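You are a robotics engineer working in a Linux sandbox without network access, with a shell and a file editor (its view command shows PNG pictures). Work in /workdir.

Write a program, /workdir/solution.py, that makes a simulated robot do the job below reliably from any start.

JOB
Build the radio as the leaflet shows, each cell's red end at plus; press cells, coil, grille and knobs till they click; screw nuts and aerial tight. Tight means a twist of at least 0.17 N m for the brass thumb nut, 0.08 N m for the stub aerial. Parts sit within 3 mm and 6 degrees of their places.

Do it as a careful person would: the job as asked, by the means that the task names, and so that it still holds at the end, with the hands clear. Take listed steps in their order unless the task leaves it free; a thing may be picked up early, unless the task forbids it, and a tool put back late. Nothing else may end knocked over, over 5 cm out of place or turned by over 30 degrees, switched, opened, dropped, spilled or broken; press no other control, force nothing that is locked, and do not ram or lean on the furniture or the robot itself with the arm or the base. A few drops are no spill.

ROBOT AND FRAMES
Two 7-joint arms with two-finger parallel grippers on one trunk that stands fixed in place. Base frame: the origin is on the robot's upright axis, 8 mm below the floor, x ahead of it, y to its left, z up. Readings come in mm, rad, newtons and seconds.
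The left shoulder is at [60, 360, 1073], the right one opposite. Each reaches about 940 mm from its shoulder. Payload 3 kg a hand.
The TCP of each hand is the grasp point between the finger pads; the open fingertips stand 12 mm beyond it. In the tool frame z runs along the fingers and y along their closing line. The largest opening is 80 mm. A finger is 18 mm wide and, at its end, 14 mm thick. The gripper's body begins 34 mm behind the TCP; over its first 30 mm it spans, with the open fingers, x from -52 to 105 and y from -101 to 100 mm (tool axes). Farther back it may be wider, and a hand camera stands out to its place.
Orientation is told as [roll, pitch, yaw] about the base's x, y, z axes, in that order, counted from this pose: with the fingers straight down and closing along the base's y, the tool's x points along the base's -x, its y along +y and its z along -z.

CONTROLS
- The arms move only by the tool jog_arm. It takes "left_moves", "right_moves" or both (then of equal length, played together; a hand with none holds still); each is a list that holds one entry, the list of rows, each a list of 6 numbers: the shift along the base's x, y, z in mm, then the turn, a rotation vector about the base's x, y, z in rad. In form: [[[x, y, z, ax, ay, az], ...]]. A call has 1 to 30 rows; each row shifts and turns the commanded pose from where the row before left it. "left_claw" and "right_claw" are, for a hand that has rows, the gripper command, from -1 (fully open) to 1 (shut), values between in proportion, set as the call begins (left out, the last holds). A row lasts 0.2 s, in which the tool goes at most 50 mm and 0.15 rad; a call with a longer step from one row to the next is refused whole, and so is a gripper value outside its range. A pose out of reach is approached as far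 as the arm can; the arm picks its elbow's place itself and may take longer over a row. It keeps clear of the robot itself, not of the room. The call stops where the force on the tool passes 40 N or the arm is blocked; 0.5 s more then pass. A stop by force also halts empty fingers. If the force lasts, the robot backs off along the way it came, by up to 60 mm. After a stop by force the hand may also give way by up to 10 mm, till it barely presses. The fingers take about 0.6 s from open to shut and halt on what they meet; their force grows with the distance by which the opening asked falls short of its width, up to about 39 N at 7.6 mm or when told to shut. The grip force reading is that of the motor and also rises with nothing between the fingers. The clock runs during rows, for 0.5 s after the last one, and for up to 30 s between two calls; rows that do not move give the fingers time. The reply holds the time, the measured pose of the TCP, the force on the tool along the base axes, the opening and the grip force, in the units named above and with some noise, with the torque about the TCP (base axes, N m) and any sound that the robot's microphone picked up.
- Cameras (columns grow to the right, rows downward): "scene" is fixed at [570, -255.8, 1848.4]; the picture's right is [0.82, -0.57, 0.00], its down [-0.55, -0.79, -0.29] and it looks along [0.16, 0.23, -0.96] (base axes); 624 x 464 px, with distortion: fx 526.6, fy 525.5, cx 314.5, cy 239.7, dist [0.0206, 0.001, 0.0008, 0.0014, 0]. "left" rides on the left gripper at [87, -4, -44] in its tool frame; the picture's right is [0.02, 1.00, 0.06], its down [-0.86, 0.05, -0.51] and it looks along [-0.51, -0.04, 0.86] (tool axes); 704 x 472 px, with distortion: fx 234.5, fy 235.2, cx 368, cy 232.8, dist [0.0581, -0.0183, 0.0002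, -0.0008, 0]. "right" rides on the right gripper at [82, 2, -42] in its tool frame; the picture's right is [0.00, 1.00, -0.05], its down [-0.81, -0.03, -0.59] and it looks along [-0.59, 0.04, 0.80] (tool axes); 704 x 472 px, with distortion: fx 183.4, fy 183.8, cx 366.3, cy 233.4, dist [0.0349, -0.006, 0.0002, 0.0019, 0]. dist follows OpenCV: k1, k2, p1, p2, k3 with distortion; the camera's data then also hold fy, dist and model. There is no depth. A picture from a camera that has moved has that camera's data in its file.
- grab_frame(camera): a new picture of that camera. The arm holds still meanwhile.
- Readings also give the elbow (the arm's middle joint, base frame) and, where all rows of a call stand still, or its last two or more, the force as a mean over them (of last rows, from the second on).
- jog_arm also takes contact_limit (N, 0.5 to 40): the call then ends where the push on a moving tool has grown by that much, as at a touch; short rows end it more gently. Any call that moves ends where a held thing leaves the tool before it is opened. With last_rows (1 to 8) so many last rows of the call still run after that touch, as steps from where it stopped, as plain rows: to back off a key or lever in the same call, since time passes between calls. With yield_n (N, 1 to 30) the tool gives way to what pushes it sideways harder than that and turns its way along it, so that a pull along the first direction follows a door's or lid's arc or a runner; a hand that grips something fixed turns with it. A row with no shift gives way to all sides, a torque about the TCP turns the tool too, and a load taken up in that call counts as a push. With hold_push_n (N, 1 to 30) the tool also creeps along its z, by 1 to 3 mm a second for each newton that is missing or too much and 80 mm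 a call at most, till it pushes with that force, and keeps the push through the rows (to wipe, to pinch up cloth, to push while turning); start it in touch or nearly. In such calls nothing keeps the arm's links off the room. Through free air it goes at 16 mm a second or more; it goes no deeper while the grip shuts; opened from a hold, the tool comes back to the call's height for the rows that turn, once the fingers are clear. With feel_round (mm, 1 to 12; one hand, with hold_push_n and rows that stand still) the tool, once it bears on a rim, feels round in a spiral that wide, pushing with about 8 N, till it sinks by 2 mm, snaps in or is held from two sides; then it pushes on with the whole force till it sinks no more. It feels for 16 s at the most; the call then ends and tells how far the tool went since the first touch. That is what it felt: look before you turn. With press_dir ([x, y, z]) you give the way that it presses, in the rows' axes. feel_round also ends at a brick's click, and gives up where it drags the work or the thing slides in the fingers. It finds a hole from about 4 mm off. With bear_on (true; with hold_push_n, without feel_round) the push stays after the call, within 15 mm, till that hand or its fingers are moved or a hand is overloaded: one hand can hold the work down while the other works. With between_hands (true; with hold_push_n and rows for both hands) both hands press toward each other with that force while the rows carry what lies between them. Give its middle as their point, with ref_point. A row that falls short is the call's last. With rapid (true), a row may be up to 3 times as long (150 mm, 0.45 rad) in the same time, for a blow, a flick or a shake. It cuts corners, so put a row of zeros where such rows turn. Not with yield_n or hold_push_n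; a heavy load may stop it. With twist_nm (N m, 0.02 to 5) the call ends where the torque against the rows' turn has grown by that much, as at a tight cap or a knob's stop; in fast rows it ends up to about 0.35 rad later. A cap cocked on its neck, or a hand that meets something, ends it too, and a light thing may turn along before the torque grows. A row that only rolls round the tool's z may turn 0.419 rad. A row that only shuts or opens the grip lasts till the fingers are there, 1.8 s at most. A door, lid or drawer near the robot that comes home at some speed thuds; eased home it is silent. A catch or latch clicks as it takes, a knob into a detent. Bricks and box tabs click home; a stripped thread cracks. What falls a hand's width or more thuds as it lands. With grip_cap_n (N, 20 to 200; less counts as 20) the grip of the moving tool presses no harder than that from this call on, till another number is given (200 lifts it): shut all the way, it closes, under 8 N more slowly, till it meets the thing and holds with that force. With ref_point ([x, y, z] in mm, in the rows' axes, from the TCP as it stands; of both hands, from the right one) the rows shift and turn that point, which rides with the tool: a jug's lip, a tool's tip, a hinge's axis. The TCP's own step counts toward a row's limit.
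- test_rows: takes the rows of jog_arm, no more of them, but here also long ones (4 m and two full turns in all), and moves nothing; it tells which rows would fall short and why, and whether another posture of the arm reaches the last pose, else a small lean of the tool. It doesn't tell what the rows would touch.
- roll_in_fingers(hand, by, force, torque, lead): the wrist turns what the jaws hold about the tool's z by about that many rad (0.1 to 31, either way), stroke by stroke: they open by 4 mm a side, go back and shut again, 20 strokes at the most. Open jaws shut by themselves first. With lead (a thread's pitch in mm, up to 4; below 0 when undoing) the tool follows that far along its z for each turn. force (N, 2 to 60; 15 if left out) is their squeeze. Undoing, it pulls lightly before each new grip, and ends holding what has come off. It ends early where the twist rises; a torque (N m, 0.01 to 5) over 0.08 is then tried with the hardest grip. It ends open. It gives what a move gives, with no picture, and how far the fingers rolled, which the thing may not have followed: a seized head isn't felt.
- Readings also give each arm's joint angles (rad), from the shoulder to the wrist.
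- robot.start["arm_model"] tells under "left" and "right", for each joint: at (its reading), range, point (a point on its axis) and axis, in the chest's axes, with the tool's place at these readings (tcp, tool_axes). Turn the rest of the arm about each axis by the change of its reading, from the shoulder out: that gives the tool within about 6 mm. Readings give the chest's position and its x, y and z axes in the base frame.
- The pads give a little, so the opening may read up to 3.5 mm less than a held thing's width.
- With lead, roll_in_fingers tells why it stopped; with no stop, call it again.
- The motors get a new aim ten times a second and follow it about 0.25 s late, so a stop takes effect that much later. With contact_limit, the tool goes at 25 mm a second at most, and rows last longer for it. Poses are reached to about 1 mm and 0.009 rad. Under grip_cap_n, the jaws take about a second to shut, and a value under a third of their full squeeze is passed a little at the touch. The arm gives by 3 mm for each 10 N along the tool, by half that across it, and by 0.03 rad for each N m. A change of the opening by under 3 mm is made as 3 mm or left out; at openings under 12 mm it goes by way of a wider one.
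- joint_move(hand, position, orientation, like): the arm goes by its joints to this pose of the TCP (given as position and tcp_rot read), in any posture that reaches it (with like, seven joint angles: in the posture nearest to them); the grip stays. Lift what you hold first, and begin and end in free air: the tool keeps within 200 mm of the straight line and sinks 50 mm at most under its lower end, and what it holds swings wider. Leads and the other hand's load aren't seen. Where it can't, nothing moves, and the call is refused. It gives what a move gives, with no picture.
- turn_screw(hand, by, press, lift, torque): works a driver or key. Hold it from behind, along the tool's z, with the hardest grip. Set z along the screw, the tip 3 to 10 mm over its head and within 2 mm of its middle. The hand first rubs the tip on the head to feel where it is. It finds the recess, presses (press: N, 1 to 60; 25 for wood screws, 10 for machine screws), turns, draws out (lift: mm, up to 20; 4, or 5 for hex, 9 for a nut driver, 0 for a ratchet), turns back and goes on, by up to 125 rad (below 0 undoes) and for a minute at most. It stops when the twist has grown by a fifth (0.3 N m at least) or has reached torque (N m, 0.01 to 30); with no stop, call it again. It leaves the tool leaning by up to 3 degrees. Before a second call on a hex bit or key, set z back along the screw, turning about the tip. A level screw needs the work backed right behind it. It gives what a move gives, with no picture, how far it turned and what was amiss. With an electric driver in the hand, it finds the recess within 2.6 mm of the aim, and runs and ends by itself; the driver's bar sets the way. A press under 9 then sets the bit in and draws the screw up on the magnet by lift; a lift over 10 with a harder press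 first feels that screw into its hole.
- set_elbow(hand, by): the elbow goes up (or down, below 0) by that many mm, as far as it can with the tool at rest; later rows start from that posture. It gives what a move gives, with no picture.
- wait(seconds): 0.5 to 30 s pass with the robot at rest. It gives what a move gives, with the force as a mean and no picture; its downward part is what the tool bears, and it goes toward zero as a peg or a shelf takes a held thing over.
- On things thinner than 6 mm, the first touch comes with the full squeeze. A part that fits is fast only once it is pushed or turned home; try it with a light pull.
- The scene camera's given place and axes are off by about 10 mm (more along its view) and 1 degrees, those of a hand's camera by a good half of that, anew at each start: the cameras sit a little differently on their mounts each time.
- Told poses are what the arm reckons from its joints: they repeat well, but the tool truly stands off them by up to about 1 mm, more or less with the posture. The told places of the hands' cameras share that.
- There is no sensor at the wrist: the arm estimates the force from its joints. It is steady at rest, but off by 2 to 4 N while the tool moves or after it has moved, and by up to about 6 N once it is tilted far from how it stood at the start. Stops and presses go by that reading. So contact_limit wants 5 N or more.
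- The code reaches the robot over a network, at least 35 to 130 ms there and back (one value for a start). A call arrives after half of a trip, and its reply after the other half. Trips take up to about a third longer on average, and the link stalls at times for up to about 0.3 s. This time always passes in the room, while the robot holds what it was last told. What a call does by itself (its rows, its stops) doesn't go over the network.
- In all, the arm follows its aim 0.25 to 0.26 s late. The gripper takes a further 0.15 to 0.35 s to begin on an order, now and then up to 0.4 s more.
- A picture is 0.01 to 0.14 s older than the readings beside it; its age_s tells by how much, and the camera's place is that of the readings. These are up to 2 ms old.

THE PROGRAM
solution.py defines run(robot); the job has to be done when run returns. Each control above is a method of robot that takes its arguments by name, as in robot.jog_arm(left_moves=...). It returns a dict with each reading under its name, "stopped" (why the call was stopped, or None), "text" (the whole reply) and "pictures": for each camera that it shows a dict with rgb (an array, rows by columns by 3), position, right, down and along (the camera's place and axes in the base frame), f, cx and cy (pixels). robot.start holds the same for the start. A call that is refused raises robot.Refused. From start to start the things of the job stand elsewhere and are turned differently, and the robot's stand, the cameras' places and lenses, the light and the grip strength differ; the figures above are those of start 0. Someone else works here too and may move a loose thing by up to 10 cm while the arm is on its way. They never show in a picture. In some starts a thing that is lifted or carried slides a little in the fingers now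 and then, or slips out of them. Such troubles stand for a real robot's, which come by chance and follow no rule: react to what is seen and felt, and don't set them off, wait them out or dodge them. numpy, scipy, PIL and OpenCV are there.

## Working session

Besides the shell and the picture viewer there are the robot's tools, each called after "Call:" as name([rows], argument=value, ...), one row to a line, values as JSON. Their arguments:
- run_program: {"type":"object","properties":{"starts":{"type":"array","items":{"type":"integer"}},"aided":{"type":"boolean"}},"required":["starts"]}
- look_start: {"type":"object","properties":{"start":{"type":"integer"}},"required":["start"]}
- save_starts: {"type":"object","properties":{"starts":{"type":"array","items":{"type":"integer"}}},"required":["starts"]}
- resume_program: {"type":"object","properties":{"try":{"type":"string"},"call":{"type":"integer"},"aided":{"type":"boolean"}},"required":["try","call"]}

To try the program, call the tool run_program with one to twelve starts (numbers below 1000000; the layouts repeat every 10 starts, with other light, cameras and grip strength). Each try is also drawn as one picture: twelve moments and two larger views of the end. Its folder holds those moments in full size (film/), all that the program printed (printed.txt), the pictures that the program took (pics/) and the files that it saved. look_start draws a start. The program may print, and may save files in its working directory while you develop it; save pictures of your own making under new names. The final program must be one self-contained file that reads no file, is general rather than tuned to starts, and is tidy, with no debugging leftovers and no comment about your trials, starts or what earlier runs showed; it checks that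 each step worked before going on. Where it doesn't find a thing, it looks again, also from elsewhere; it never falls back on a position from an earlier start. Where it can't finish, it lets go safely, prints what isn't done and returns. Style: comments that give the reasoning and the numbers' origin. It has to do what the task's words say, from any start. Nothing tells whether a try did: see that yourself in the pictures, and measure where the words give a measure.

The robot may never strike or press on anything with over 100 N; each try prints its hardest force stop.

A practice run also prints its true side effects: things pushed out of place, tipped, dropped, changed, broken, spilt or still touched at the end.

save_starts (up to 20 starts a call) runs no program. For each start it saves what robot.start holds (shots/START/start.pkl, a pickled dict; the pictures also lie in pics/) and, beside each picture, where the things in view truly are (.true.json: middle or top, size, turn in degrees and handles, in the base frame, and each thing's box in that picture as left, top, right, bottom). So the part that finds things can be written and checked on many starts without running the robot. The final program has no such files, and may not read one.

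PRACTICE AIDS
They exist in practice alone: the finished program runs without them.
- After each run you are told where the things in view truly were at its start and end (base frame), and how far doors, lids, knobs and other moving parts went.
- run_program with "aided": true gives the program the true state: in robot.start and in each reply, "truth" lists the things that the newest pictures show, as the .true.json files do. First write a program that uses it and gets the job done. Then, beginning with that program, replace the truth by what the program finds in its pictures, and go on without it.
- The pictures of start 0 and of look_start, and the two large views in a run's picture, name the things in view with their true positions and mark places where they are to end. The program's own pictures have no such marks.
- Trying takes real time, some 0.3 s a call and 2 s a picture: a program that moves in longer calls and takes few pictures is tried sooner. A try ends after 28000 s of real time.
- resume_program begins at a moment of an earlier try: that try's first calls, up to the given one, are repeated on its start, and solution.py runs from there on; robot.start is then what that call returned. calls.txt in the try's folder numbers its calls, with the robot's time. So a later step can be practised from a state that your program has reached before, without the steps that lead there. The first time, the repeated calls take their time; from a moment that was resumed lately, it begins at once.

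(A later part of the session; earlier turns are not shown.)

```bash
cd /workdir && wc src/* && cat build.sh && ls runs | tail -15
```

```text
   213   1189   9034 src/p1_geom.py
   106    976   6118 src/p2_models.py
   485   3345  26208 src/p3_vision.py
   186   1043   8084 src/p4_motion.py
   237   1462  12330 src/p5_bench.py
   431   2946  24176 src/p6_hands.py
   266   1757  14464 src/p7_job.py
   257   1573  13867 src/p8_build.py
  2181  14291 114281 total
#!/bin/bash
# build.sh [extra files]: concatenates the sources into solution.py
cd /workdir; cat src/p*.py "$@" > solution.py; python3 -m py_compile solution.py
028_start1203
028_start1204
028_start1205
028_start1206
028_start1207
028_start1208
028_start1209
028_start1216
028_start1219
029_start1200
029_start1202
029_start1206
029_start1207
029_start1208
029_start1209
```

```bash
cd /workdir && cat src/p4_motion.py
```

```text
# ---------------------------------------------------------------- arms

SIDE = {"left": 1, "right": -1}
SHOULDER = {hand: np.array([60.0, 360.0 * side, 1073.0]) for hand, side in SIDE.items()}
FINGERS_DOWN = np.diag([-1.0, 1.0, -1.0, 1.0])
# From the arm model: the wrist lies 207 mm behind the TCP and 88 mm aside, and at most 719 mm
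# from the shoulder. Exact work stays further inside, since a straight arm feels forces badly.
WRIST_BACK, WRIST_ASIDE, WRIST_RADIUS = 207.0, 88.0, 55.0
FULL_STRETCH, EASY_STRETCH = 715.0, 704.0
# The last joint runs from -3.65 to 2.08 rad; 0.2 rad is kept in hand at both ends.
TWIST_MIDDLE, TWIST_RANGE = -0.785, 2.66


def tool_pose(xyz, heading, lean=0.0):
    """The hand with its camera looking toward heading and the fingers leaning that way."""
    return flat(*xyz, heading) @ frame(turn=(0, -lean, 0)) @ FINGERS_DOWN


def heading_of(tool):
    return float(np.arctan2(-tool[0, 1], tool[1, 1]))


def lean_of(tool):
    return float(np.arctan2(-tool[2, 0], -tool[2, 2]))


def withdrawn(tool, height):
    """The hand this much higher, on the way that leads straight out from between its fingers."""
    way = UP - tool[:3, 1] * tool[2, 1]
    return frame(way * height / way[2]) @ tool


def bearing(hand, point):
    return float(np.arctan2(point[1] - SHOULDER[hand][1], point[0] - SHOULDER[hand][0]))


def twist_of(hand, tool):
    """About what the last joint reads at this pose, counted from the middle of its range."""
    return wrap(SIDE[hand] * (heading_of(tool) - bearing(hand, tool[:3, 3])) - TWIST_MIDDLE)


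def wrist_of(hand, tool):
    axis = tool[:3, 2]
    joint = tool[:3, 3] - WRIST_BACK * axis
    outward = joint - SHOULDER[hand]
    return joint - WRIST_ASIDE * unit(outward - axis * (outward @ axis))


def stretch_of(hand, tool):
    return length(wrist_of(hand, tool) - SHOULDER[hand])


def in_reach(hand, tool, stretch=EASY_STRETCH):
    return 330 < stretch_of(hand, tool) < stretch and abs(twist_of(hand, tool)) < TWIST_RANGE


def upper_arm_lean(hand, tool):
    """About what the second joint reads, from the arm model's lengths of upper arm and forearm."""
    wrist, upper, fore = wrist_of(hand, tool) - SHOULDER[hand], 326.6, 392.8
    opening = (upper ** 2 + wrist @ wrist - fore ** 2) / (2 * upper * length(wrist))
    return np.arccos(unit(wrist)[2]) - np.arccos(min(opening, 1)) - 0.255


def within_reach(hand, tool, stretch=EASY_STRETCH):
    """The pose, moved toward the shoulder or away from it as far as is needed.

    With the upper arm upright, two joints share an axis and can wind each other to their ends.
    """
    tool = tool.copy()
    for _ in range(100):
        way = int(upper_arm_lean(hand, tool) < 0.2) - int(stretch_of(hand, tool) >= stretch)
        if not way:
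            break
        tool[:2, 3] += 3 * way * unit(tool[:2, 3] - SHOULDER[hand][:2])
    return tool


def path_between(hand, start, end, step, swing=0.14):
    """Poses along a straight line, with the hand turning the way its last joint allows."""
    before, after = heading_of(start), heading_of(end)
    turn = (SIDE[hand] * (twist_of(hand, end) - twist_of(hand, start))
            + bearing(hand, end[:3, 3]) - bearing(hand, start[:3, 3]))
    if abs(wrap(after - before)) < 0.3:
        turn = wrap(after - before)
    lean = turn_between(flat(0, 0, 0, -before) @ start, flat(0, 0, 0, -after) @ end)
    shift = end[:3, 3] - start[:3, 3]
    count = int(np.ceil(max(length(shift) / step, (abs(turn) + length(lean)) / swing, 1e-6)))
    poses = []
    for share in np.arange(1, count + 1) / count:
        pose = flat(0, 0, 0, before + share * turn) @ frame(turn=share * lean) @ flat(0, 0, 0, -before) @ start
        pose[:3, 3] = start[:3, 3] + share * shift
        poses.append(pose)
    return poses


class Arms:
    """Both arms with their cameras. Rows count from the commanded pose, so that is kept."""

    def __init__(self, robot):
        self.robot = robot
        self.state = robot.start
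        self.lenses = {hand: Lens() for hand in SIDE}
        self.aim = {hand: self.pose(hand) for hand in SIDE}
        self.snaps = 0  # how often a part has been heard to snap home

    def pose(self, hand):
        pose = frame(self.state[hand + "_position"] - self.lenses[hand].bias)
        pose[:3, :3] = Rotation.from_euler("xyz", self.state[hand + "_tcp_rot"]).as_matrix()
        return pose @ FINGERS_DOWN

    def opening(self, hand):
        return self.state[hand + "_opening"]

    def force(self, hand):
        return np.array(self.state[hand + "_wrist_force"])

    def call(self, control, **arguments):
        reply = getattr(self.robot, control)(**arguments)
        if "left_position" in reply:
            self.state = reply
        self.snaps += len(re.findall("heard:.*(snap|click)", reply["text"]))
        return reply

    def jog(self, hand, poses, **options):
        """Runs the hand through these poses, a row each. Returns why it stopped, or None."""
        for first in range(0, len(poses), 30):
            rows, last = [], self.aim[hand]
            for pose in poses[first:first + 30]:
                rows.append([float(value) for value in np.r_[pose[:3, 3] - last[:3, 3], turn_between(last, pose)]])
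                last = pose
            reply = self.call("jog_arm", **{hand + "_moves": [rows]}, **options)
            stop = reply["stopped"] or ("out of reach" if "out of reach" in reply["text"] else None)
            self.aim[hand] = self.pose(hand) if stop or "hold_push_n" in options else last
            if stop:
                return stop
        return None

    def move(self, hand, *goals, step=25.0, swing=0.14, **options):
        """Goes through the goals. At 25 mm a row, a blow would be stopped well under 100 N."""
        poses, last = [], self.aim[hand]
        for goal in goals:
            poses += path_between(hand, last, goal, step, swing)
            last = goal
        return self.jog(hand, poses, **options)

    def settle(self, hand, goal, within=0.35):
        """Brings the measured pose close to goal; the joints move in steps of up to 1 mm."""
        for _ in range(5):
            now = self.pose(hand)
            miss, turn = goal[:3, 3] - now[:3, 3], turn_between(now, goal)
            if length(miss[:2]) < within and abs(miss[2]) < 1.0 and length(turn) < 0.012:
                break
            aim = frame(turn=0.5 * turn) @ self.aim[hand]
            aim[:3, 3] = self.aim[hand][:3, 3] + 0.8 * miss
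            if self.jog(hand, path_between(hand, self.aim[hand], aim, 20) + [aim]):
                break

    def set_opening(self, hand, opening):
        """Opens or shuts the fingers; a row that does nothing else lasts till they are there."""
        self.jog(hand, [self.aim[hand]], **{hand + "_claw": float(np.clip(1 - opening / 40, -1, 1))})
        return self.opening(hand)

    def roll(self, hand, **options):
        """Turns what lies between the fingers stroke by stroke. Returns why that stopped, if it did."""
        stop = self.call("roll_in_fingers", hand=hand, **options)["stopped"]
        self.aim[hand] = self.pose(hand)
        return stop or ""

    def rebase(self, hand, bias, views):
        """Takes bias off all that this arm reads from now on, and off the views that it has taken."""
        self.lenses[hand].bias = self.lenses[hand].bias + bias
        self.aim[hand] = frame(-bias) @ self.aim[hand]
        for view in views:
            view.tool = frame(-bias) @ view.tool

    def look(self, hand):
        # A picture is up to 0.14 s older than the readings, so the arm has to be at rest first.
        self.jog(hand, [self.aim[hand]])
        picture = self.call("grab_frame", camera=hand)["pictures"][hand]
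        # Small errors add up in the count of the commanded pose; at rest the readings put it right.
        now = self.pose(hand)
        if length(now[:3, 3] - self.aim[hand][:3, 3]) > 2 or length(turn_between(now, self.aim[hand])) > 0.02:
            self.aim[hand] = now
        return View(picture, self.lenses[hand], self.pose(hand), self.opening(hand))
```

```bash
cd /workdir && cat src/p5_bench.py src/p2_models.py
```

```text
# ---------------------------------------------------------------- what lies on the bench

KIT = ["back", "front", "coil", "cell", "cell", "choke", "speaker", "blue board", "green board",
       "nut", "nut", "grille", "red knob", "white knob", "aerial"]
WORK_AREA = np.array([(440, -520), (1040, 460)])  # all that the arms can get at
USUAL_LEVEL = 731.0  # only a first guess at the bench's height, good to about 10 mm
# True parts fit with a quality of 0.4 to 0.9, in the hand's shadow with as little as 0.25; an empty
# place gives less than 0.15. A front shell that was moved lengthwise still shows half its edges.
SURE, STILL_THERE, FRONT_THERE = 0.33, 0.2, 0.55


class Trouble(Exception):
    """A step didn't work out."""


def clearance(solids, pose, points, cap=20.0):
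    """How far these solids stay from the points, up to cap."""
    reach = max(length(solid.middle) + solid.radius for solid in solids) + cap
    local, least = apply(inv(pose), points[np.abs(points - pose[:3, 3]).max(1) < reach]), cap
    for solid in solids:
        near = local[np.sum((local - solid.middle) ** 2, 1) < (solid.radius + least) ** 2]
        if len(near):
            least = min(least, solid.distance(near).min())
    return least


def gap(kind, pose, points):
    """How far the points lie from a part's outline, seen from above."""
    outline = OUTLINES[kind]
    local = np.abs(apply(inv(flat(*pose[:3, 3], yaw_of(pose))), points)[:, :2])
    if outline.is_round:
        return length(local) - outline.size[0]
    return length(np.maximum(local - outline.size, 0)) + np.minimum((local - outline.size).max(1), 0)


def footprint(kind, pose):
    """Points along a part's outline."""
    return apply(pose, OUTLINES[kind].rim(0, 8)[0])


def closed(mask, width):
    """The mask with the gaps under this many cells wide filled in."""
    padded = np.pad(mask, width).astype(np.uint8)
    return cv2.morphologyEx(padded, cv2.MORPH_CLOSE, np.ones((width, width)))[width:-width, width:-width] > 0


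def nearest_views(views, kind, pose, key=None):
    """The three nearest of the views in which nothing hides the middle of the part's top."""
    top = np.array([[*apply(pose, OUTLINES[kind].middle)[:2], heights_of(kind, pose).max()]])
    return sorted((view for view in views if view.sees(top, key)[0]),
                  key=lambda view: length(view.camera[:3, 3] - top[0]))[:3]


class Thing:
    """A part of the kit. It lies on the bench, or rides on a hand or on the back shell."""

    def __init__(self, kind, pose):
        self.kind, self.solids, self.outline = kind, MODELS[kind], OUTLINES[kind]
        self.local, self.carrier = pose, None
        self.fitted = None  # the step that it has been used for

    @property
    def pose(self):
        return self.carrier() @ self.local if self.carrier else self.local

    @property
    def place(self):
        return self.pose[:3, 3]

    def put(self, pose, carrier=None):
        self.local, self.carrier = inv(carrier()) @ pose if carrier else pose, carrier


class Bench:
    """Keeps track of the things by the hands' cameras."""

    def __init__(self, arms):
        self.arms, self.things, self.level = arms, [], USUAL_LEVEL
        self.ground, self.bare, self.clutter = None, None, np.zeros((0, 3))
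        self.last_seen = {}  # for each kind, where such a part went missing

    def loose(self, kind):
        return [thing for thing in self.things if thing.kind == kind and not thing.fitted]

    def is_tumbled(self, thing):
        """Whether the thing lies otherwise than upright on the bench."""
        return tilt_of(thing.pose) > 0.08 or thing.place[2] - REST.get(thing.kind, 0) > self.level + 3

    def strike_off(self, thing, shift=0):
        self.things.remove(thing)
        self.last_seen[thing.kind] = np.r_[(thing.place + shift)[:2], self.level]

    def cloud(self, *but):
        """Points on all the things."""
        return np.vstack([np.zeros((0, 3))] + [apply(thing.pose, skin_of(thing.kind))
                                               for thing in self.things if thing not in but])

    def look(self, hand):
        return self.furnish([self.arms.look(hand)])[0]

    def furnish(self, views):
        """Tells the views what stands in the way."""
        for view in views:
            view.others = [(thing, thing.solids, thing.pose) for thing in self.things]
        return views

    def learn_colour(self, views):
        """The bench fills most of the work area, so the median there is its colour."""
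        points = np.array([(x, y, self.level) for x in range(570, 930, 6) for y in range(-380, 380, 6)])
        views[0].lens.bench_colour = np.median(np.vstack(
            [view.sample(view.project(points[view.sees(points)])) for view in views]), 0)

    def search(self, views, kinds, area=WORK_AREA):
        """Looks for a part for each entry of kinds where no known thing lies. Returns what it found."""
        found, grounds = [], {step: Ground(views, *area, self.level, step) for step in (3, 8)}
        for kind in sorted(set(kinds)):
            ground = grounds[8 if OUTLINES[kind].radius > 100 else 3]
            free = np.ones(ground.points.shape[:2], bool)
            for thing in self.things:
                if not thing.carrier:
                    free &= gap(thing.kind, thing.pose, ground.points.reshape(-1, 3)).reshape(free.shape) > 3
            for pose in ground.likely_poses(kind, kinds.count(kind) + 3, free):
                for _ in range(2):  # colours tell the turn only roughly, so a second fit starts from the first
                    pose, quality = examine(nearest_views(views, kind, pose), kind, pose, ground.step + 2, flips=True)
                    found.append((kind, pose, quality))
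        wanted, taken = list(kinds), []
        for kind, pose, quality in sorted(found, key=lambda entry: -entry[2]):
            apart = all(gap(thing.kind, thing.pose, pose[None, :3, 3])[0] > 3 for thing in taken)
            if quality > SURE and kind in wanted and apart:
                wanted.remove(kind)
                taken.append(Thing(kind, pose))
        return taken

    def refit(self, views, thing, reach):
        """Measures a thing again where it should be. Returns whether it is there."""
        if self.is_tumbled(thing):
            pose, quality = examine_tumbled(views, thing.kind, thing.pose, 0, thing)
        else:
            pose, quality = examine(views, thing.kind, thing.pose, reach, thing)
        there = quality > (FRONT_THERE if thing.kind == "front" else STILL_THERE)
        if there:
            thing.put(pose, thing.carrier)
        return there

    def check_side(self, views, thing):
        """Checks that a squat part on the bench, which can rest on its head too, lies the way up that was thought."""
        def judged(pose):
            turn = 1e-6 if thing.outline.is_round else 0.1
            pose, support = fit_model(views, thing.solids, pose, (4, 4, 0, 0), (4, 4, 0.1, turn), thing)
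            return pose, support * colour_fit(views, thing.kind, pose, thing)

        on_bench = heights_of(thing.kind, thing.pose).min() < self.level + 3
        if thing.kind in SQUAT and on_bench and abs(thing.pose[2, 2]) > 0.99:
            upright = flat(*thing.place[:2], self.level, yaw_of(thing.pose))
            fits = [judged(upright), judged(upright @ frame(UP * thing.outline.height, (np.pi, 0, 0)))]
            (_, quality), (other, rival) = fits if thing.pose[2, 2] > 0 else fits[::-1]
            if rival > max(0.45, quality + 0.1):  # the true side fits better by 0.15 or more
                thing.put(other)
                raise Trouble(f"the {thing.kind} lies the other way up")

    def best_tumbled(self, views, kind, poses):
        """The best fit from any of these poses, or from their look-alikes, and its quality."""
        def judged(pose, reach):
            pose, quality = examine_tumbled(views, kind, pose, reach)
            skin = apply(pose, skin_of(kind))
            footing = min([skin[:, 2].min() - self.level] + [clearance(thing.solids, thing.pose, skin) for thing in self.things])
            # A part rests on something. Fitted the wrong way up, it floats or sinks in by 3 mm or more.
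            return pose, quality * np.interp(abs(footing), (1.7, 3.5), (1, 0.65)) * (1 - 0.02 * tilt_of(pose))

        def best(starts):
            return max((judged(pose, 5) for pose in starts), key=lambda fit: fit[1])[0]

        middle = frame(OUTLINES[kind].middle)
        pose = best(poses) @ middle
        turns = np.vstack([np.zeros(3), np.pi * np.eye(3), np.pi / 2 * UP])
        return judged(best([pose @ frame(turn=turn) @ inv(middle) for turn in turns]), 2)

    def review(self, views):
        """Strikes off the loose things that the views don't show in their places, and finds what is missing.

        Returns the things newly found.
        """
        for thing in [thing for thing in self.things if not thing.carrier and thing.kind != "back"]:
            near = nearest_views(self.furnish(views), thing.kind, thing.pose, thing)
            if near and not self.refit(near, thing, 4):
                self.strike_off(thing)
        known = len(self.things)
        # The front shell comes first, since it hides much and small parts could be taken for its holes.
        for kinds in (KIT[1:2], KIT[2:]):
            wanted = [kind for kind in self.missing() if kind in kinds]
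            if wanted:
                self.things += self.search(self.furnish(views), wanted)
        return self.things[known:]

    def stray_patches(self, views, kind, count):
        """The places where most of a part's colours show that no known thing accounts for."""
        points, places = self.ground.points.reshape(-1, 3), []
        score = np.max([np.mean([paint_votes(view, paint, points + UP * height) == 3 for view in self.furnish(views)], 0)
                        for paint in painted_points(kind) for height in (10, 30, 55)], 0) ** 2
        blur = functools.partial(cv2.GaussianBlur, score.reshape(self.bare.shape), (0, 0))
        width = OUTLINES[kind].radius / self.ground.step / 2
        score = ((blur(width) - blur(3 * width)) * closed(self.bare, 19)).ravel()
        for _ in range(count):
            places.append(points[score.argmax()])
            score[length(points - places[-1]) < 90] = 0
        return places

    def missing(self):
        return list((collections.Counter(KIT) - collections.Counter(thing.kind for thing in self.things)).elements())

    def map_ground(self, views):
        """Notes where the bench is bare, and where other things (the leaflet, tools) stand."""
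        ground = self.ground = Ground(views, *WORK_AREA, self.level, 5)
        points, shape = ground.points.reshape(-1, 3), ground.points.shape[:2]
        bare = ground.share("bench", 0) > 0.3
        for thing in self.things:
            # A part also hides a strip of the bench beside it.
            bare |= gap(thing.kind, thing.pose, points).reshape(shape) < (28 if thing.kind == "front" else 12)
        # Floor and leaflet have the colour of the bench's scuffs, but no bench all round them.
        bare |= closed(bare, 15) & (ground.share("bench", 0) + ground.share("scuff", 0) > 0.3)
        bare = cv2.medianBlur(bare.astype(np.uint8), 3)
        # Specks on the floor or the next table aren't bench: that is the one large patch.
        _, patches, stats, _ = cv2.connectedComponentsWithStats(bare, connectivity=4)
        self.bare = patches == 1 + stats[1:, cv2.CC_STAT_AREA].argmax()
        # What lies behind the bench's front edge and isn't bare is taken to rise as steeply as
        # the leaflet, which leans back by 20 degrees.
        covered = np.maximum.accumulate(self.bare, 0) & ~self.bare
        depth = cv2.distanceTransform(covered.astype(np.uint8), cv2.DIST_L2, 3) * ground.step
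        self.clutter = ground.points[covered] + np.outer(np.minimum(20 + 2.7 * depth[covered], 250), UP)

    def bare_round(self, points):
        """How far the bare bench reaches round each point."""
        depth = cv2.distanceTransform(np.pad(self.bare, 1).astype(np.uint8), cv2.DIST_L2, 3) * self.ground.step
        cells = np.round((points[:, :2] - WORK_AREA[0]) / self.ground.step).astype(int) + 1
        return depth[tuple(np.clip(cells, 0, np.array(depth.shape) - 1).T)]


# ---------------------------------------------------------------- the parts
# Shapes were measured from close pictures, to about 0.2 mm. Each part's frame has its origin
# in the middle of its underside (cell and coil: on the axis). The shells' x runs along the
# long side from the speaker to the choke, their y toward the coil.

POSTS = ((-102, -52), (102, 52))
SHAFTS = {"blue board": (12, -36), "green board": (78, -36)}
PEG_SPAN = {"blue board": 17, "green board": 22}
CELL_ROWS = (43, 8)
CELL_X, COIL_AT, SPEAKER_AT, CHOKE_AT, AERIAL_AT = 20, (-62, 50), (-62, 0), (90, 12), (-100, 50)
FLOOR, RIM, FACE = 4.0, 15.0, 28.4  # back shell's floor and rim; front shell's face over its edge


def back_shell():
    solids = [box(0, 0, 240, 140, 0, FLOOR, "brown")]
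    solids += [box(0, y, 240, 3.6, FLOOR, RIM, "brown", "t") for y in (-68.2, 68.2)]
    solids += [box(x, 0, 3.6, 133, FLOOR, RIM, "brown", "t") for x in (-118.2, 118.2)]
    for post in POSTS:
        solids += [disc(*post, 12, FLOOR, 41, "brown", "s"), disc(*post, 5.8, 41, 57, None, "s")]
    for name, (x, y) in SHAFTS.items():
        solids += [box(x, y, 51.8, 35.8, FLOOR, 7, (None, name.split()[0]), "t")]
        solids += [disc(x + side * PEG_SPAN[name], y + 12, 4, 7, 15, None, "s") for side in (-1, 1)]
    corners = list(itertools.product((-1, 1), repeat=2))
    for y in CELL_ROWS:
        solids += [box(CELL_X, y, 29, 13, FLOOR, FLOOR + 0.3, None, "t")]  # the minus and plus label
        solids += [box(CELL_X + side * 34.4, y, 2.2, 10, FLOOR, 23.7, None, "t") for side in (-1, 1)]
        solids += [box(CELL_X + a * 19.5, y + b * 10.9, 6, 3, FLOOR, 20, None, "t") for a, b in corners]
    x, y = COIL_AT
    solids += [box(x + side * 27.9, y, 2.2, 10, FLOOR, 22.2, None, "t") for side in (-1, 1)]
    solids += [box(x + a * 15.6, y + b * 9.9, 6, 3, FLOOR, 19, None, "t") for a, b in corners]
    solids += [disc(*SPEAKER_AT, 35.5, FLOOR, 16.3, None, "s"), disc(*SPEAKER_AT, 29.7, 16.3, 16.4, None, "t")]
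    solids += [box(*CHOKE_AT, 35.3, 31.2, FLOOR, 10.7, None, "t"), box(*CHOKE_AT, 30.2, 26.1, 10.7, 10.8, None, "t")]
    return solids


def front_shell():
    solids = [box(0, 0, 240, 140, 0, FACE, (None, "cream"), "tsf"),
              box(20, 20, 94, 24, FACE, 43.4), box(20, 20, 90, 20, 43.4, 43.5, None, "t")]  # the dial and its scale
    holes = [(*SPEAKER_AT, 46.7)] + [(*at, 7.3) for at in POSTS] + [(*at, 9.3) for at in SHAFTS.values()]
    solids += [disc(x, y, width, FACE, FACE + 0.1, None, "n") for x, y, width in holes]
    return solids + [disc(*AERIAL_AT, 18.2, FACE, 29.4, None, "t"), disc(*AERIAL_AT, 5, 29.4, 38, None, "s")]


def board(name):
    return [box(0, 0, 56, 40, 0, 1.6, name.split()[0], "t"), box(0, 0, 17.8, 17.8, 1.6, 21.2, None, "ts"),
            disc(0, 0, 8.5, 21.2, 24), disc(0, 0, 6, 24, 50, None, "s"),
            disc(20, -11, 8, 1.6, 9, None, "ts"), box(-19.5, -12.3, 10.5, 7, 1.6, 4.3, None, "t")] + [
                disc(side * PEG_SPAN[name], 12, 5.1, 1.6, 1.7, None, "n") for side in (-1, 1)]


MODELS = {
    "back": back_shell(),
    "front": front_shell(),
    "coil": [rod(-19, 19, 15.5, "copper", "s"), rod(-26, -19, 10, None, "sf"), rod(19, 26, 10, None, "st")],
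    "cell": [rod(-31.9, 21.5, 17.9, "purple", "sf"), rod(21.5, 31.2, 17.7, "red", "stf")],
    "choke": [box(0, 0, 27.5, 23.5, 0, 22.8, ("grey", None), "tsf"), box(0, 0, 17, 23, 22.8, 25.8, (None, "orange"), "t")],
    "speaker": [disc(0, 0, 27, 0, 10.5, "black", "tsf"), disc(0, 0, (26, 56), 10.5, 19.4),
                disc(0, 0, 56, 19.4, 28.7, None, "tsf"), disc(0, 0, 50.4, 28.7, 28.8, "black", "t")],
    "blue board": board("blue board"),
    "green board": board("green board"),
    "nut": [socket(7.7), disc(0, 0, 14, 0, 4, "brass", "tf"), disc(0, 0, 24.6, 4, 14.6, "brass", "tsf"),
            disc(0, 0, 6.3, 14.6, 14.7, None, "t")],
    "grille": [disc(0, 0, 45, 0, 5.6, "black", "f"), disc(0, 0, 55.4, 5.6, 14.4, "black", "tsf")],
    "red knob": [socket(8.6), disc(0, 0, (24.5, 20.4), 0, 17.6, "red", "tsf")],
    "white knob": [socket(8.6), disc(0, 0, (32.4, 28.2), 0, 17.6, ("whitish", "pale"), "tsf")],
    "aerial": [disc(0, 0, 22.8, 0, 15.3, None, "tsf"), disc(0, 0, (22, 13), 15.3, 18.5),
               disc(0, 0, 11.3, 18.5, 63, "black", "sf"), disc(0, 0, 12.6, 63, 69, "black", "ts")],
}
REST = {"coil": 7.5, "cell": 8.5}  # the two rods, and the height of their axes over the bench
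FLIPPED = ("front", "blue board", "green board")  # these look much alike when turned half round
SQUAT = ("choke", "speaker", "nut", "grille", "red knob", "white knob")
# One simple body round each part, for planning.
OUTLINES = {
    "back": box(0, 0, 240, 140, 0, 57), "front": box(0, 0, 240, 140, 0, 44),
    "coil": box(0, 0, 52, 15.5, -7.5, 7.5), "cell": box(0, 0, 65, 18, -8.5, 8.5), "choke": box(0, 0, 28, 24, 0, 26),
    "blue board": box(0, 0, 56, 40, 0, 50), "green board": box(0, 0, 56, 40, 0, 50),
    "speaker": disc(0, 0, 56, 0, 29), "grille": disc(0, 0, 56, 0, 16), "nut": disc(0, 0, 25, 0, 15),
    "red knob": disc(0, 0, 24.5, 0, 18), "white knob": disc(0, 0, 32.4, 0, 18), "aerial": disc(0, 0, 23, 0, 70),
}


@functools.cache
def skin_of(kind):
    return np.vstack([solid.face_points(3 if solid.radius < 60 else 5)[0] for solid in MODELS[kind]])


def heights_of(kind, pose):
    """How high the points of a part's skin lie."""
    return skin_of(kind) @ pose[2, :3] + pose[2, 3]


@functools.cache
def gripper(opening):
    """The hand in the tool frame: its body, then the fingers, which slant outward over the pads."""
    solids = [box(0, 0, 40, 202, -50, -34), box(0, 0, 60, 202, -105, -50), box(-37, 0, 33, 32, -84, -44)]
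    for side in (-1, 1):
        solids += [box(0, side * (opening / 2 + (inner + outer) / 2), 18, outer - inner, *span)
                   for inner, outer, span in ((0, 14.5, (-6, 12)), (3, 20, (-14, -6)), (7, 26.5, (-34, -14)))]
    return solids


def whole_hand(opening):
    """The same with camera and wrist, which the camera itself never sees."""
    return [box(96, 0, 40, 40, -85, -45), disc(0, 0, 100, -260, -105)] + gripper(round(opening))
```

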